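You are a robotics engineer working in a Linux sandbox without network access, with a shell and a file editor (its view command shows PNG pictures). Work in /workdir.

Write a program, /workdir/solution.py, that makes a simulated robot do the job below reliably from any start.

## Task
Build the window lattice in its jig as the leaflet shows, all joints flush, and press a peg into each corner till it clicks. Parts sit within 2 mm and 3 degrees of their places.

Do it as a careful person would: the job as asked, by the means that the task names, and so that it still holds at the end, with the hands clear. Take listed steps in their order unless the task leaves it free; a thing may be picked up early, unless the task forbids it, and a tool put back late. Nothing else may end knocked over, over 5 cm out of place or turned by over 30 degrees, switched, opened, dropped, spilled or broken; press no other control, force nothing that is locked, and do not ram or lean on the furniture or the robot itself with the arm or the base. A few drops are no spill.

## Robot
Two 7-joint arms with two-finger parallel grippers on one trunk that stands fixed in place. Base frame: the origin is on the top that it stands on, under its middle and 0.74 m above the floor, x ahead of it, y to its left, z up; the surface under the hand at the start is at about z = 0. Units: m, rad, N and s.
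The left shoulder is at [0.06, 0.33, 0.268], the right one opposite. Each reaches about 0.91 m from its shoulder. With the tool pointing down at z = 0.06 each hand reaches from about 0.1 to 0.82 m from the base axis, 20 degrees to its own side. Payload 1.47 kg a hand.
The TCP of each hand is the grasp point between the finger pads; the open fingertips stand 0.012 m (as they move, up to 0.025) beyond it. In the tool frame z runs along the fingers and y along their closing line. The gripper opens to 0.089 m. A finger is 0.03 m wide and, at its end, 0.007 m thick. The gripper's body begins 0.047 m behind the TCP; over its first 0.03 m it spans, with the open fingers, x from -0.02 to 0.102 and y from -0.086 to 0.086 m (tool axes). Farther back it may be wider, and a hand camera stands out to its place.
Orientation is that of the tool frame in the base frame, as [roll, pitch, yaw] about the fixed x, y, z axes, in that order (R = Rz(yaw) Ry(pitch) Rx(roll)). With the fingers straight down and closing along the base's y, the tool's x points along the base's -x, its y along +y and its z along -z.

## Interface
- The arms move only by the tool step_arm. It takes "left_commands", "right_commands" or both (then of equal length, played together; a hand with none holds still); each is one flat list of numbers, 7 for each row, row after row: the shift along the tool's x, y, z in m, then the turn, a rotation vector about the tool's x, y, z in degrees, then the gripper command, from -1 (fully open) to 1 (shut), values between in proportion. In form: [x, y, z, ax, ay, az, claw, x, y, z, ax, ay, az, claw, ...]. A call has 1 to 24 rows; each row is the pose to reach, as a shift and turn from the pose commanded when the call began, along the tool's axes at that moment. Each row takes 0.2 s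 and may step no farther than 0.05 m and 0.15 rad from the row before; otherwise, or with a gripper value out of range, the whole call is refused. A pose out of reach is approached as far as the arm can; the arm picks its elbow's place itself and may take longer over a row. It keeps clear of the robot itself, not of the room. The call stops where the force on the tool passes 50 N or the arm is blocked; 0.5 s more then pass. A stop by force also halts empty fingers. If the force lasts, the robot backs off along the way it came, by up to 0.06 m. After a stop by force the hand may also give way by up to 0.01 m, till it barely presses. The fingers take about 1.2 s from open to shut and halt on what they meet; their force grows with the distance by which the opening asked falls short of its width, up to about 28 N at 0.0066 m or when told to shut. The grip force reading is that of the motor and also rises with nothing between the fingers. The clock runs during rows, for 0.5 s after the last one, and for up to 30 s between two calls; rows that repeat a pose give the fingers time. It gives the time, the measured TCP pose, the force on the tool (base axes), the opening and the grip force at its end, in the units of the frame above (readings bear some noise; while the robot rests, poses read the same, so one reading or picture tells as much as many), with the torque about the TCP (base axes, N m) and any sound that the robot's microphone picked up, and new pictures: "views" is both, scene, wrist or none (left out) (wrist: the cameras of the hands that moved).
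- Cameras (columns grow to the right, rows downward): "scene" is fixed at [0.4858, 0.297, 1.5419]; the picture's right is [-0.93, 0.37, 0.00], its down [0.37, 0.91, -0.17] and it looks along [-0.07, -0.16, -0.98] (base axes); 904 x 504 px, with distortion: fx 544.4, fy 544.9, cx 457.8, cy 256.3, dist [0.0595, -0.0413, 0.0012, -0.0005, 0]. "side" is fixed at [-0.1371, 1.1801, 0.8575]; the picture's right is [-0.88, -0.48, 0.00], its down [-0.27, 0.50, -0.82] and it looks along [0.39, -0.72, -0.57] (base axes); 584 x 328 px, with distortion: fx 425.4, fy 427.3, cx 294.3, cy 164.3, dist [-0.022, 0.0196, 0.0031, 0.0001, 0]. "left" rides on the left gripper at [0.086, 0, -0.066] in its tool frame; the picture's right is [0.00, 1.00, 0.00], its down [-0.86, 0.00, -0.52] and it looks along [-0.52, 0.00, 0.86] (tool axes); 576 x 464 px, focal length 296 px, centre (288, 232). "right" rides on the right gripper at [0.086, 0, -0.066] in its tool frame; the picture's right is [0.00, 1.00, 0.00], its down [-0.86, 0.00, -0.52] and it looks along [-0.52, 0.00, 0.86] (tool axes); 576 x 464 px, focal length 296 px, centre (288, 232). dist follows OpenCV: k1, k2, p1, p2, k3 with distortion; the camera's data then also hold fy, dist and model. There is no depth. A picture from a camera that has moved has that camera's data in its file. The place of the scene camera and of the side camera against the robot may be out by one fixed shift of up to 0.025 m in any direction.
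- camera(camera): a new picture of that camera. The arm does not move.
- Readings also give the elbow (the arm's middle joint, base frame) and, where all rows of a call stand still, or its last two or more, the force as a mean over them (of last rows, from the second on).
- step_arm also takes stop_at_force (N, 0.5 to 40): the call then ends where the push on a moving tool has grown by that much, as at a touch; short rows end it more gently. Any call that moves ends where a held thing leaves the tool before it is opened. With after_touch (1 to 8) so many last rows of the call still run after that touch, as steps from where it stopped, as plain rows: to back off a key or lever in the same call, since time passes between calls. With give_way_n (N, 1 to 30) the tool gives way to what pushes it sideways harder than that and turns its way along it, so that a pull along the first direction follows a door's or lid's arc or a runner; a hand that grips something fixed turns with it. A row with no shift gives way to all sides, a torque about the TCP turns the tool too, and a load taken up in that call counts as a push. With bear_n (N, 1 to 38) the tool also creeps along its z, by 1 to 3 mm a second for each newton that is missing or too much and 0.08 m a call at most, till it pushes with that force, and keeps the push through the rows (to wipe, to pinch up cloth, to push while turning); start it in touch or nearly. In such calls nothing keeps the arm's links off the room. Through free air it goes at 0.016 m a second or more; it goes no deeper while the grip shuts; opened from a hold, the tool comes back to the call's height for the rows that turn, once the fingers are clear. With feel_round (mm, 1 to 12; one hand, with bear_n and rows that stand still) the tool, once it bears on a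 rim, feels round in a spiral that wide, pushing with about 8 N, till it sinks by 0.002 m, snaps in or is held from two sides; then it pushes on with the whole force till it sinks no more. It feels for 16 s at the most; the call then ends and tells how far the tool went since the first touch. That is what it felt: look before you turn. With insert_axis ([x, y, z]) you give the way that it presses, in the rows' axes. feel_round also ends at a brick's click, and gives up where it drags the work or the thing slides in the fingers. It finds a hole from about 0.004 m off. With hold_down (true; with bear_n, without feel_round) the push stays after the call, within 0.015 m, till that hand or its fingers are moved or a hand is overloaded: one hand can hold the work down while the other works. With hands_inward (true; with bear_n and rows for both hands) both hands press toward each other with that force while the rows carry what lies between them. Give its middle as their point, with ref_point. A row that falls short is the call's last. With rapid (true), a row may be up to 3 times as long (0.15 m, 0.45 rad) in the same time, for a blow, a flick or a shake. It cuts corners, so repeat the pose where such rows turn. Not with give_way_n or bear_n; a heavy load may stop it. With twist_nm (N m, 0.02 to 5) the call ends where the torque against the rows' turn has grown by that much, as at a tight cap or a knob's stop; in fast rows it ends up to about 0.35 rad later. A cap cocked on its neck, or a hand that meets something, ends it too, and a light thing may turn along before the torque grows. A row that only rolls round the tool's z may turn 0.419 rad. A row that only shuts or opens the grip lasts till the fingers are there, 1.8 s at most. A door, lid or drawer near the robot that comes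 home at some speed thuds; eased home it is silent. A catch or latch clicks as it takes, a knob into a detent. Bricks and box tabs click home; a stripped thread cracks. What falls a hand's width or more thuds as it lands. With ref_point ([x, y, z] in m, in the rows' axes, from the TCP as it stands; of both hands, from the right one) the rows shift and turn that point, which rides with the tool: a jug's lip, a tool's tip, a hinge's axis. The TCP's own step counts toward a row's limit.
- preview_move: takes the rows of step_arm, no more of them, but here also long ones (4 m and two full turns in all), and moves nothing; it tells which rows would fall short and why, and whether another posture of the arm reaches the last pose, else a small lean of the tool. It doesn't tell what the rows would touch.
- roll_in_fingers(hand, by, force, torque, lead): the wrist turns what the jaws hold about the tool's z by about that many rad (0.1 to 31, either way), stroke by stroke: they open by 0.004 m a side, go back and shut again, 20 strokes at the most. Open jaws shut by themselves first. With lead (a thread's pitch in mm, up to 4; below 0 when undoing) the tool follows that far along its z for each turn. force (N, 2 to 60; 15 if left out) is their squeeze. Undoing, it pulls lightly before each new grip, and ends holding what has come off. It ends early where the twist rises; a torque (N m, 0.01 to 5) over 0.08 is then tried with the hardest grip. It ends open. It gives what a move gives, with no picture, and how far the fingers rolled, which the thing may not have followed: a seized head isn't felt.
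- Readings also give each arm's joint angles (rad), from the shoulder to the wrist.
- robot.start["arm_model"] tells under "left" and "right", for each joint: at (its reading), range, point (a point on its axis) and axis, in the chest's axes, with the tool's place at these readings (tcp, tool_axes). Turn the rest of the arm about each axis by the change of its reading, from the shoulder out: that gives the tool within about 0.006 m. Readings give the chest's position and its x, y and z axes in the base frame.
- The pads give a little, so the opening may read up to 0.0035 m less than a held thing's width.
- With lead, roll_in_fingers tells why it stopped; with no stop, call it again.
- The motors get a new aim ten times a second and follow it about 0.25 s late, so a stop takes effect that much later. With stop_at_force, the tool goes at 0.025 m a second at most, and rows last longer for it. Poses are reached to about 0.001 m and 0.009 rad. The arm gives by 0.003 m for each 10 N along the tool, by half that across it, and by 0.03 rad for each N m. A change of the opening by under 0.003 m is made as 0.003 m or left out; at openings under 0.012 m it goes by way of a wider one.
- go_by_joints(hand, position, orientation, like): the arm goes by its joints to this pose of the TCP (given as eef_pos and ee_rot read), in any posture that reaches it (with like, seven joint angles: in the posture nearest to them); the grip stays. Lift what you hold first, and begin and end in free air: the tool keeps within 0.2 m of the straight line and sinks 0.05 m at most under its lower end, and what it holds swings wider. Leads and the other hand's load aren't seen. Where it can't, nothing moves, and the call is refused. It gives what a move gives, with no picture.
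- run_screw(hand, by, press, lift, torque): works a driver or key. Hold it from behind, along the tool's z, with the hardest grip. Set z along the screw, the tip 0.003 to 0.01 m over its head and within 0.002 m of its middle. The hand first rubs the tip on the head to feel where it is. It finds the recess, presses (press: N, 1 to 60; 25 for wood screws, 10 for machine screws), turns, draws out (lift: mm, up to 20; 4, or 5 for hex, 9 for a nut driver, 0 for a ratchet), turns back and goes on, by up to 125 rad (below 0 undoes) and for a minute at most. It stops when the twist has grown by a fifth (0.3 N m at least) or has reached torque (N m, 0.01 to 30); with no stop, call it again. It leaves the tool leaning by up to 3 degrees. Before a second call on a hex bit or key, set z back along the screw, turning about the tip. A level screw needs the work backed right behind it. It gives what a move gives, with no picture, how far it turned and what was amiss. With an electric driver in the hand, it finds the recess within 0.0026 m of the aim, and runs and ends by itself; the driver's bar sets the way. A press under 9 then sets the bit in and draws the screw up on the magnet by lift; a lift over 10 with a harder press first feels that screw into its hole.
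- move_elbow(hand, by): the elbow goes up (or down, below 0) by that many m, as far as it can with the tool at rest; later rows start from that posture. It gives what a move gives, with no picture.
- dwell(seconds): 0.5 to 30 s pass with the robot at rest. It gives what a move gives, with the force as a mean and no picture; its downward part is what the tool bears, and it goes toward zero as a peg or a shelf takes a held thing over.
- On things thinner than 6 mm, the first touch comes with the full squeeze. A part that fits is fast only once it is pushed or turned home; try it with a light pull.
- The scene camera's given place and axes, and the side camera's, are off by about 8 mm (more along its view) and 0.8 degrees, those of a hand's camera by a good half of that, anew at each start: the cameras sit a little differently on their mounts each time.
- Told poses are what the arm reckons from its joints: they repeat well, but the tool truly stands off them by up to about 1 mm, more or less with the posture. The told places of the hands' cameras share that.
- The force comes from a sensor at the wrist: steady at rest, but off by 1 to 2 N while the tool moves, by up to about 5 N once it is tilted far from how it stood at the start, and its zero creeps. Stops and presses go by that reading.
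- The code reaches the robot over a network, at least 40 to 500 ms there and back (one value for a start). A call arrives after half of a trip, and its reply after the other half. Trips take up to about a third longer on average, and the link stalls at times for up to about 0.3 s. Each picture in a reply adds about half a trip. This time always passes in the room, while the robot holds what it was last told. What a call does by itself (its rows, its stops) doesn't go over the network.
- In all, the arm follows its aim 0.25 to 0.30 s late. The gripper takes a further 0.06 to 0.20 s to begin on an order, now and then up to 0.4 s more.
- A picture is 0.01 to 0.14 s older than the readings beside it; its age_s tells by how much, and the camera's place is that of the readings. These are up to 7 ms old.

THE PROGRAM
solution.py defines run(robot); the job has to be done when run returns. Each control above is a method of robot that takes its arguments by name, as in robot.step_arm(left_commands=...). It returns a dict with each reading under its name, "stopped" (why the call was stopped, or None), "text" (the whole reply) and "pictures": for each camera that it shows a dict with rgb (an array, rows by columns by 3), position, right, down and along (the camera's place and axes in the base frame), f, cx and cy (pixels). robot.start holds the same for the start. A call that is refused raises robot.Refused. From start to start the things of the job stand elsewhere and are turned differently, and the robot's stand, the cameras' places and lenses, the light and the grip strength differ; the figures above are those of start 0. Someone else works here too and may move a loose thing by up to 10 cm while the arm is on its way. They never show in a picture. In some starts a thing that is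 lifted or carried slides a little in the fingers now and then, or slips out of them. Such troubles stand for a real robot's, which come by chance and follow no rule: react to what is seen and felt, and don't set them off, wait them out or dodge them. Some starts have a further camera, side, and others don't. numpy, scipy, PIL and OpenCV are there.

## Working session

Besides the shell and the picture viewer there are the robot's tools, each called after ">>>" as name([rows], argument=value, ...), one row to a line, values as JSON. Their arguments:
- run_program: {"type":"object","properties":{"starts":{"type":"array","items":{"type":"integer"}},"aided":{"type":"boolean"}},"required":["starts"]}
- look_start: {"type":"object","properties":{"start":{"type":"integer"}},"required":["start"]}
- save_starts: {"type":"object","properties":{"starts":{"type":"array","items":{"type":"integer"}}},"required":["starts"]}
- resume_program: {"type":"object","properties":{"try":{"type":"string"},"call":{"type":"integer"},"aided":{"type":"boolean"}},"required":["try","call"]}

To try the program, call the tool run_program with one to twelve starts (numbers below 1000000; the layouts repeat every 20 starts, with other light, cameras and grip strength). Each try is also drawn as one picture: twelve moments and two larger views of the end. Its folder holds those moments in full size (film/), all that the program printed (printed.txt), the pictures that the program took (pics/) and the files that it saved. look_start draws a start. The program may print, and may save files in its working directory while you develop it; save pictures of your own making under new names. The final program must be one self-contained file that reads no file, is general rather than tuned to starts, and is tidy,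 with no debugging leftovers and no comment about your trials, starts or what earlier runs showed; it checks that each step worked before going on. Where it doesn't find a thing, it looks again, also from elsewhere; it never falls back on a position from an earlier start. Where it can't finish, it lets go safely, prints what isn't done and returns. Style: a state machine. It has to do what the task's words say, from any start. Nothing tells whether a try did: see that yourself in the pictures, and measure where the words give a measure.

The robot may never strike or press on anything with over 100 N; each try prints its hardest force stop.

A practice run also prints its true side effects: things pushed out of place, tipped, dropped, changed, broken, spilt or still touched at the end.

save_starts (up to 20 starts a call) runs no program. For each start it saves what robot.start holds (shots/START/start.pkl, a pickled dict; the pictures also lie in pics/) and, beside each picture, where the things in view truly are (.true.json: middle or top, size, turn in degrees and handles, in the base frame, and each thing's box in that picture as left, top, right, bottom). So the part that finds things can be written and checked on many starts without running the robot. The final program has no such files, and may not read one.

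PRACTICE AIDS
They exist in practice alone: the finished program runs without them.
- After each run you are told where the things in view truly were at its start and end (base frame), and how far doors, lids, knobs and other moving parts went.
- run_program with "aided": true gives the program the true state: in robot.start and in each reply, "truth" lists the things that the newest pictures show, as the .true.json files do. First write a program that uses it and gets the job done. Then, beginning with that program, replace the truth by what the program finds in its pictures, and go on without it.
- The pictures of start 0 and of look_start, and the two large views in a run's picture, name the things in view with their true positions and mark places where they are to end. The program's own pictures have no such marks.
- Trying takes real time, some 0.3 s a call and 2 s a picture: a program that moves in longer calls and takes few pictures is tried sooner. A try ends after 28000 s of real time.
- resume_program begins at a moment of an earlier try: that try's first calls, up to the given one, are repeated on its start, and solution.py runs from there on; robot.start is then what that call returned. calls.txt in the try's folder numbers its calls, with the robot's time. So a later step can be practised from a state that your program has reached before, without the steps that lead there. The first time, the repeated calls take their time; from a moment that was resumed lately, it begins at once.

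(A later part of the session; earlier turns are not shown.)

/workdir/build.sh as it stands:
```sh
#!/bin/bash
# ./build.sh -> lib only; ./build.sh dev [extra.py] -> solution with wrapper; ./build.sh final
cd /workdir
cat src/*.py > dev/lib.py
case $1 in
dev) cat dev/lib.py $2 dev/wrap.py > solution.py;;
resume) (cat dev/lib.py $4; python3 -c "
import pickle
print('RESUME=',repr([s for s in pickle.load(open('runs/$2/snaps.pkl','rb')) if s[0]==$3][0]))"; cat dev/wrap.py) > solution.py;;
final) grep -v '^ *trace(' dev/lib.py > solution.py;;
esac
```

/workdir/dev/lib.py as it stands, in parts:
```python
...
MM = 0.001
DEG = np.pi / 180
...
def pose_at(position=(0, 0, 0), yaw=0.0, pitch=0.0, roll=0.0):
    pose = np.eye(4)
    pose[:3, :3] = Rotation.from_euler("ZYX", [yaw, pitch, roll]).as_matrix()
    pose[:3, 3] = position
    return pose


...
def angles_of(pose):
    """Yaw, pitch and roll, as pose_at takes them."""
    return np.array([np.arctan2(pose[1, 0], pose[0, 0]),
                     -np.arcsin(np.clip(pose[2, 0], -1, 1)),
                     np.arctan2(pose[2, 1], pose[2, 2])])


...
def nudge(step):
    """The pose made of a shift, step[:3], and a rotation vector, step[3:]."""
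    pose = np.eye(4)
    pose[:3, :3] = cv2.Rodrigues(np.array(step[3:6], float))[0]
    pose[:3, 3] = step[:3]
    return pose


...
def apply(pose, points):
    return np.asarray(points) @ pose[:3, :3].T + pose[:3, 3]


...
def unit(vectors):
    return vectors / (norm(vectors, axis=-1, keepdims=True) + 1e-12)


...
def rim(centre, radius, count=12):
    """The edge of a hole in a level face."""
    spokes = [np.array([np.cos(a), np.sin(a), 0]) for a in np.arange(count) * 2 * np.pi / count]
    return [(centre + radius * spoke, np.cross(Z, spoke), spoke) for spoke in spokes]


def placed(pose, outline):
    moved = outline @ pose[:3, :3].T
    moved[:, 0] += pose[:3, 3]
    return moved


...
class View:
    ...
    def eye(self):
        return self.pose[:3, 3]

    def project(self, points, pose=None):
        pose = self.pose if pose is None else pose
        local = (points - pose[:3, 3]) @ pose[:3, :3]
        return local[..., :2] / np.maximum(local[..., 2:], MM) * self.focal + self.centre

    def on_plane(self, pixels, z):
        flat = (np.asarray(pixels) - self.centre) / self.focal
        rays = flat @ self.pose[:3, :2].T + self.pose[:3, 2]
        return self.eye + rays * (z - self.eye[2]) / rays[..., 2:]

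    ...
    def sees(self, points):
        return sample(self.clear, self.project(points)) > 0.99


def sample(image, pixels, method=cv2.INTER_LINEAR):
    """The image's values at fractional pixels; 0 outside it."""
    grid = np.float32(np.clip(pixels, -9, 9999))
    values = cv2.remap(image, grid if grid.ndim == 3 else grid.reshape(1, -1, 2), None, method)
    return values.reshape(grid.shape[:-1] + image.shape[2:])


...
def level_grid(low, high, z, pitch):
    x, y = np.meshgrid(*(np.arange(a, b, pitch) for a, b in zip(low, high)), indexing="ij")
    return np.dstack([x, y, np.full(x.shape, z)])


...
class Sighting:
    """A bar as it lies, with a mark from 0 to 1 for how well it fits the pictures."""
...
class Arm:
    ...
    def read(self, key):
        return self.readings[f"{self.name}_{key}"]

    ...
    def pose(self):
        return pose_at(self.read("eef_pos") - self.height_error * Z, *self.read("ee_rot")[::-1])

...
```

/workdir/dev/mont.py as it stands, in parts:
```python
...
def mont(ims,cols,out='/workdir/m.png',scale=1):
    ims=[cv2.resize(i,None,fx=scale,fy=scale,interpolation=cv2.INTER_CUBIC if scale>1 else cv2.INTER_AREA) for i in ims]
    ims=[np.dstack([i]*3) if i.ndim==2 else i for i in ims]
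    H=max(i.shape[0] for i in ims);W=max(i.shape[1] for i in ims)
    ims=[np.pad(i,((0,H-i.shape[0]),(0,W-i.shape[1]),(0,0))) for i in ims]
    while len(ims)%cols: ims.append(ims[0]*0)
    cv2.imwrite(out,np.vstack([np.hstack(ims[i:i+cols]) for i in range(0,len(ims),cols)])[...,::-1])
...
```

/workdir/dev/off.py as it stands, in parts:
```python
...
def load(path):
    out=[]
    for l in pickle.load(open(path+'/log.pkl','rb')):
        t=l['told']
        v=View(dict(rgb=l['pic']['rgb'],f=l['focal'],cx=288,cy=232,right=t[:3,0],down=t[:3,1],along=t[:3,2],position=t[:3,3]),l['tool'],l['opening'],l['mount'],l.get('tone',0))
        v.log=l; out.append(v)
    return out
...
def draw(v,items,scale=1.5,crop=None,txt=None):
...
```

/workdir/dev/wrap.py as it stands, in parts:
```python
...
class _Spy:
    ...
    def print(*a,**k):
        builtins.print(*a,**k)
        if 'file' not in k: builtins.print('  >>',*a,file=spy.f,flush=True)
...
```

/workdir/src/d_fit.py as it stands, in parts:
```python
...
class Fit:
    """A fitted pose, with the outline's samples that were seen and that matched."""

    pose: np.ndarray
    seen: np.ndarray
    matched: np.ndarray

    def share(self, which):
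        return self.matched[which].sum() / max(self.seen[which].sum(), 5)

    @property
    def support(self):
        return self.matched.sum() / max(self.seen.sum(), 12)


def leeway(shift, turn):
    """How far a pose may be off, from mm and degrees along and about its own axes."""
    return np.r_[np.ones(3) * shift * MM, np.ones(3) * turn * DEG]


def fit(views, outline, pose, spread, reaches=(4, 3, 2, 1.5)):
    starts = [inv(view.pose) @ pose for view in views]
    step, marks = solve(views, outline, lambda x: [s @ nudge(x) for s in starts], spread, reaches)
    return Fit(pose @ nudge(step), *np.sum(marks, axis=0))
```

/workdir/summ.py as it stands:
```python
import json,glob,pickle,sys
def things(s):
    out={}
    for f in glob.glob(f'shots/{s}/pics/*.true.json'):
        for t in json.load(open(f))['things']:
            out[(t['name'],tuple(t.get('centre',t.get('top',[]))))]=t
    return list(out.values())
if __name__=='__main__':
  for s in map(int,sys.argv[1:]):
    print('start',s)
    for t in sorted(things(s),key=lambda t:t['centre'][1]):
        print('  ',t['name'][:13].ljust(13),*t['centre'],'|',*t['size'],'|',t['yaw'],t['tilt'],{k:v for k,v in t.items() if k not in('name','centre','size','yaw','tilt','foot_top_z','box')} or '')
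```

```bash
cd /workdir; sed -i 's/^PLATE_TONE = .*/PLATE_TONE = (-0.07, -0.29, -0.04)/' src/d_parts.py
cat > src/d_pegs.py <<'E'
# ----------------------------------------------------------------- finding the pegs
# A peg's frame lies in the middle of its head, with x toward its tip.

HEAD_RADIUS = 8 * MM
PEG_CROWN, PEG_SHOULDER, PEG_TIP = -7.75 * MM, 5.25 * MM, 25.25 * MM
PEG_PROFILES = ([(PEG_CROWN, 5.5 * MM), (-PEG_SHOULDER, HEAD_RADIUS), (PEG_SHOULDER, HEAD_RADIUS)],
                [(PEG_SHOULDER, 4 * MM), (PEG_TIP - 3 * MM, 4 * MM), (PEG_TIP, 2.5 * MM)])
PEG_SOLIDS = [np.array([(x, r * np.cos(a), r * np.sin(a)) for x, r in profile for a in np.arange(24) * 15 * DEG])
              for profile in PEG_PROFILES]
PEG_WEIGHTS = np.float32((-1, 0.8, 0))
# The ways in which a peg rests, as its pitch and its height: lying level, lying on its
# tip, hanging in a hole of its stand, and standing on its head.
PEG_RESTS = ((0, HEAD_RADIUS), (13 * DEG, 9 * MM), (90 * DEG, 31 * MM), (-90 * DEG, -PEG_CROWN))


def peg_outline(eye):
    """The silhouette of head and shaft as seen from the eye."""
    sight = unit(-eye)
    plane = np.linalg.svd(sight[None])[2][1:]

    def flatten(points):
        return np.float32((points - eye) @ plane.T / ((points - eye) @ sight)[:, None] * norm(eye) / MM)

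    hulls = [solid[cv2.convexHull(flatten(solid), returnPoints=False)[:, 0]] for solid in PEG_SOLIDS]
    edges = []
    for hull, other in zip(hulls, hulls[::-1]):
        sides = np.roll(hull, -1, 0) - hull
        lengths = norm(sides @ plane.T, axis=1)
        stations = np.arange(0, lengths.sum(), 2 * MM)
        side = np.searchsorted(lengths.cumsum(), stations)
        points = hull[side] + sides[side] * (1 - (lengths.cumsum()[side] - stations) / lengths[side])[:, None]
        inward = unit(np.cross(sides[side], sight))
        inward *= np.sign(np.sum(inward * (hull.mean(0) - points), 1))[:, None]
        cover = flatten(other)
        free = [cv2.pointPolygonTest(cover, point.tolist(), True) < -0.7 for point in flatten(points)]
        edges.append(np.stack([points, np.cross(inward, sight), inward], 1)[free])
    return np.concatenate(edges)


def dark_spots(view):
    """Places that look like a peg's head, best first."""
    pitch, radius = 2 * MM, view.eye[2]
    middle = view.on_plane(view.centre, 0)[:2]
    grid = level_grid(middle - radius, middle + radius, HEAD_RADIUS, pitch)
    dark = sample(view.tones @ PEG_WEIGHTS, view.project(grid))
    dark[~view.sees(grid)] = 0

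    def around(distance):
        steps = np.round(np.array(rim((0, 0, 0), distance / pitch))[:, 0, :2]).astype(int)
        return np.sort([np.roll(dark, step, (0, 1)) for step in steps], axis=0)

    score = cv2.GaussianBlur(np.minimum(dark, around(5 * MM)[2]) - around(13 * MM)[6], (0, 0), 0.7)
    tops = (score > 0.1) & (score == cv2.dilate(score, np.ones((13, 13), np.uint8)))
    return grid[tops][np.argsort(-score[tops])][:16]


def make_out_peg(views, spot, eye, rests=PEG_RESTS):
    """The best fit of a peg whose head was seen at that spot from the eye."""
    fits = []
    for pitch, z in rests:
        head = eye + (spot - eye) * (z - eye[2]) / (spot[2] - eye[2])
        upright = abs(pitch) > 1
        spread = leeway((1, 4, 4), 1) if upright else leeway((4, 4, 0.5), (1, 1, 20))
        for yaw in [0] if upright else range(0, 360, 20):
            fits.append((fit(views, peg_outline, pose_at(head, yaw * DEG, pitch), spread, (5, 3)), spread))
    fits.sort(key=lambda pair: -pair[0].support)
    fits = [fit(views, peg_outline, result.pose, spread, (3, 2, 1.5)) for result, spread in fits[:5]]
    return max(fits, key=lambda result: result.matched.sum() - 0.65 * result.seen.sum())


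E
python3 - <<'E'
p='src/d_fit.py'; s=open(p).read()
s=s.replace('''    return Fit(pose @ nudge(step), *np.sum(marks, axis=0))''','''    return Fit(pose @ nudge(step), *np.hstack(marks))''')
s=s.replace('''    """A fitted pose, with the outline's samples that were seen and that matched."""''','''    """A fitted pose, with the outline's samples that were seen and that matched, view after view."""''')
s=s.replace('''    def share(self, which):
''','''    def share(self, which):
        which = np.resize(which, len(self.seen))
''')
open(p,'w').write(s)
E
cat > dev/t8.py <<'E'
from off import *
from summ import things
ims=[]
for d in sorted(glob.glob('runs/010*')+glob.glob('runs/007_start[01]')+glob.glob('data/5*')):
    V=load(d); TT=things(int(d.split('start')[-1].split('/')[-1])%20)
    v=V[8] if 'data' in d else V[9]
    T=[np.array(t['centre']) for t in TT if t['name']=='corner peg']
    t=time.time(); S=dark_spots(v); F=[make_out_peg([v],s,v.eye) for s in S]
    print(d[-2:],[(round(min(norm(apply(f.pose,.00875*X)-c) for c in T)*1e3),int(f.support*100),round(angles_of(f.pose)[1]/DEG)) for f in F],round(time.time()-t,1))
    ims+=[draw(v,[apply(f.pose,peg_outline(apply(inv(f.pose),v.eye))[:,0])],3,crop=(f.pose[:3,3],60),txt=int(f.support*100)) for f in (F+F)[:7]]
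mont(ims,14)
E
python3 dev/t8.py | tr -d ','
```

```text
50 [(228 56 0) (401 9 0) (111 56 13) (228 52 12) (1 97 0) (262 52 13) (143 60 12) (105 43 12) (96 53 0) (302 33 13) (1 82 0) (2 79 12) (426 38 13) (2 66 0) (159 71 0) (2 62 0)] 1.9
52 [(296 71 0) (411 14 13) (2 86 0) (2 84 13) (14 85 90) (278 56 0) (209 64 -90) (111 58 -90) (194 72 0) (262 71 0) (421 41 0) (248 68 0) (248 68 13) (2 68 13) (157 64 0) (256 54 0)] 1.9
54 [(235 73 0) (359 50 13) (286 73 13) (1 84 0) (251 71 90) (526 6 0) (124 58 -90) (440 59 0) (10 80 13) (1 88 0) (130 56 0) (1 97 0) (477 27 12) (53 66 0) (297 82 0) (387 35 13)] 1.9
t0 [(372 68 0) (1 97 0) (135 58 13) (344 61 13) (425 69 0) (344 0 0) (120 59 13) (2 90 0) (264 56 0) (111 67 0) (2 97 13) (109 73 -90) (353 80 13) (212 63 0) (339 51 0) (383 62 0)] 1.9
t1 [(272 55 0) (254 55 12) (377 0 0) (0 97 0) (193 64 12) (0 88 0) (235 48 13) (234 52 10) (374 61 13) (280 56 13) (210 56 13) (397 68 13) (1 100 0) (375 61 0) (215 60 13) (199 56 -90)] 1.9
t2 [(120 58 12) (135 58 -90) (1 90 0) (401 13 13) (99 46 12) (268 74 13) (100 44 13) (100 46 13) (1 91 0) (107 50 0) (3 72 11) (289 53 13) (256 61 0) (283 58 0) (268 80 0) (231 57 0)] 1.9
t3 [(446 73 0) (350 40 13) (1 93 0) (2 86 13) (181 73 0) (156 53 0) (1 79 13) (5 65 0) (183 58 -90) (266 47 0) (414 77 -90) (1 82 0) (187 54 0) (147 57 13) (432 66 13) (395 37 -90)] 1.9
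t4 [(403 37 0) (139 60 13) (356 12 0) (2 77 13) (295 60 13) (121 57 0) (1 100 0) (349 64 0) (199 73 0) (135 56 0) (14 92 90) (9 89 -90) (314 56 0) (338 62 13) (131 47 12) (306 68 12)] 1.9
t5 [(422 15 0) (206 50 0) (18 56 13) (2 95 0) (251 67 0) (205 51 0) (316 56 0) (187 47 13) (102 62 -90) (182 53 13) (183 46 13) (311 68 0) (89 61 0) (2 84 0) (15 88 90) (261 52 13)] 1.9
t6 [(349 0 13) (139 55 13) (195 58 -90) (314 65 13) (304 74 13) (1 80 0) (250 77 0) (4 75 13) (294 46 12) (302 67 0) (242 56 13) (8 48 0) (264 70 -90) (164 43 13) (175 45 13) (321 47 12)] 1.9
t7 [(279 54 13) (221 69 0) (3 97 0) (180 66 0) (302 52 -90) (459 5 13) (303 64 13) (176 69 0) (237 63 0) (260 62 11) (2 61 0) (120 68 0) (214 76 0) (323 53 13) (2 64 13) (337 61 0)] 1.9
t8 [(145 55 0) (15 100 90) (374 8 0) (139 46 11) (152 50 -90) (0 93 0) (176 74 -90) (1 88 0) (143 71 0) (298 63 13) (205 73 13) (1 88 0) (123 48 0) (179 69 0) (91 62 0) (106 64 0)] 1.9
t9 [(308 53 13) (309 54 0) (124 55 13) (305 53 0) (0 100 0) (391 53 12) (0 86 0) (114 76 12) (115 46 13) (312 57 13) (114 46 13) (426 75 0) (357 61 -90) (0 100 0) (287 53 -90) (0 91 0)] 1.9
```

View /workdir/m.png

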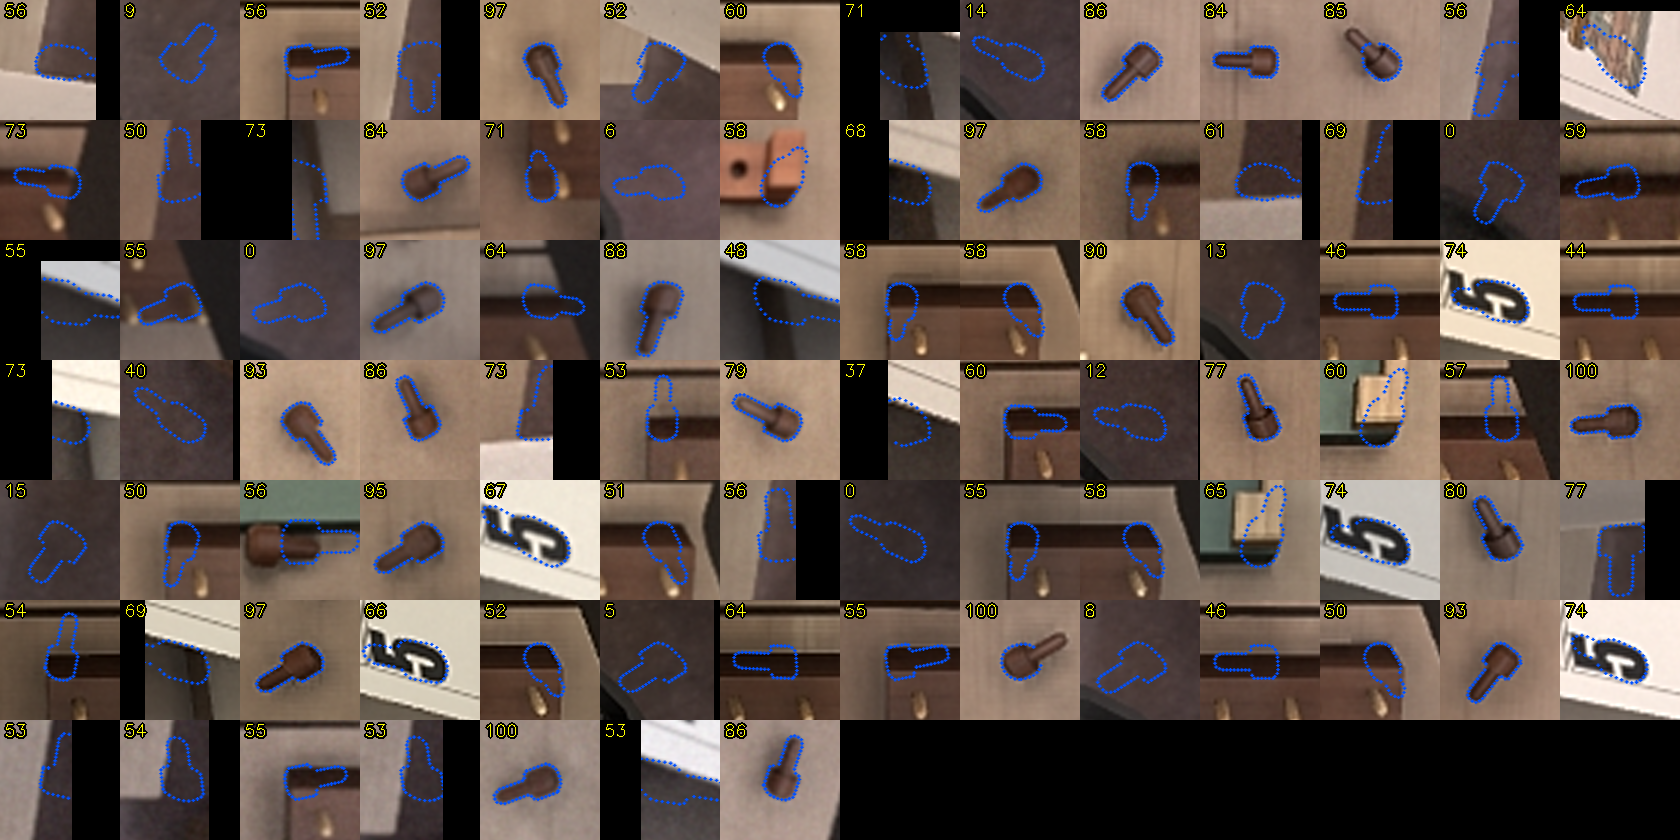

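```bash
cd /workdir; python3 - <<'E'
p='src/d_pegs.py'; s=open(p).read()
s=s.replace('''    dark[~view.sees(grid)] = 0
''','''    dark = np.where(view.sees(grid), np.minimum(dark, 0.7), 0.2)
''').replace("around(13 * MM)[6]","around(15 * MM)[7]").replace("[:16]","[:30]")
a=s.index("def make_out_peg")
s=s[:a]+'''def peg_mark(view, pose):
    """The share of the silhouette at which a peg's dark wood stands out from what is around it."""
    points, _, inward = placed(pose, peg_outline(apply(inv(pose), view.eye))).transpose(1, 0, 2)
    inside, outside = (sample(view.tones, view.project(points + d * inward)) for d in (2 * MM, -2.5 * MM))
    dark = (inside @ PEG_WEIGHTS > 0.25) & ((inside - outside) @ PEG_WEIGHTS > 0.15)
    return np.sum(dark & view.sees(points)) / (len(points) + 3)


def make_out_peg(views, spot, eye):
    """The best fit of a peg whose head was seen at that spot from the eye."""
    pegs = []
    for pitch, z in PEG_RESTS:
        head = eye + (spot - eye) * (z - eye[2]) / (spot[2] - eye[2])
        upright = abs(pitch) > 1
        spread = leeway((1, 4, 4), 0.5) if upright else leeway((4, 4, 0.3), (0.1, 0.5, 20))
        for yaw in [0] if upright else range(0, 360, 20):
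            pose = fit(views, peg_outline, pose_at(head, yaw * DEG, pitch), spread, (6, 4, 2, 1.5)).pose
            result = fit(views, peg_outline, pose_at(pose[:3, 3], angles_of(pose)[0], pitch), spread, [1.5])
            mark = np.mean([peg_mark(view, result.pose) for view in views])
            pegs.append(Sighting(None, result.pose, (2 * mark + result.support) / 3))
    return max(pegs, key=lambda peg: peg.mark)


'''
open(p,'w').write(s)
s=open('dev/t8.py').read()
s=s.replace("f.support","f.mark").replace("F=[make_out_peg([v],s,v.eye) for s in S]","F=sorted([make_out_peg([v],s,v.eye) for s in S if .03<s[0]<.7 and not(s[0]>v.log['jig'][0,3]+.16 and abs(s[1]-v.log['jig'][1,3])<.24)],key=lambda f:-f.mark)").replace("for f in F],round","for f in F[:7]],len(F),round")
open('dev/t8.py','w').write(s)
E
python3 dev/t8.py | tr -d ','
```

```text
50 [(1 94 0) (1 89 0) (2 88 13) (279 73 0) (126 71 13) (290 67 13) (118 67 0)] 24 6.6
52 [(2 91 0) (2 91 13) (2 91 0) (2 86 13) (248 78 0) (194 78 0) (246 78 13)] 26 6.9
54 [(1 94 0) (1 91 13) (1 90 13) (80 78 13) (53 74 13) (88 74 13) (59 72 0)] 26 6.6
t0 [(2 95 13) (2 95 13) (2 92 0) (1 91 13) (353 69 13) (327 63 13) (216 60 13)] 20 5.0
t1 [(1 95 0) (0 94 0) (0 92 0) (0 91 0) (224 73 0) (194 66 90) (171 64 13)] 23 5.6
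t2 [(1 93 0) (1 93 0) (2 90 13) (2 89 13) (105 79 13) (3 67 13) (235 67 0)] 20 4.9
t3 [(1 93 0) (2 91 13) (0 89 0) (1 88 13) (231 73 13) (293 73 13) (384 68 0)] 20 5.0
t4 [(1 95 0) (2 91 0) (9 88 -90) (11 86 -90) (136 71 0) (230 68 0) (260 67 0)] 23 5.7
t5 [(2 94 0) (2 90 0) (2 86 0) (187 76 0) (16 73 13) (18 72 0) (190 71 13)] 22 5.7
t6 [(1 92 0) (1 89 0) (2 85 13) (1 84 13) (2 82 13) (248 68 90) (252 67 13)] 22 5.8
t7 [(3 94 0) (2 89 13) (2 88 13) (2 65 13) (149 65 90) (142 64 13) (163 64 13)] 20 5.3
t8 [(0 93 0) (1 91 0) (1 91 0) (15 88 90) (167 79 13) (94 70 0) (210 70 13)] 19 5.0
t9 [(0 95 0) (0 95 0) (0 91 0) (0 91 0) (113 68 0) (123 67 0) (243 66 90)] 22 5.7
```

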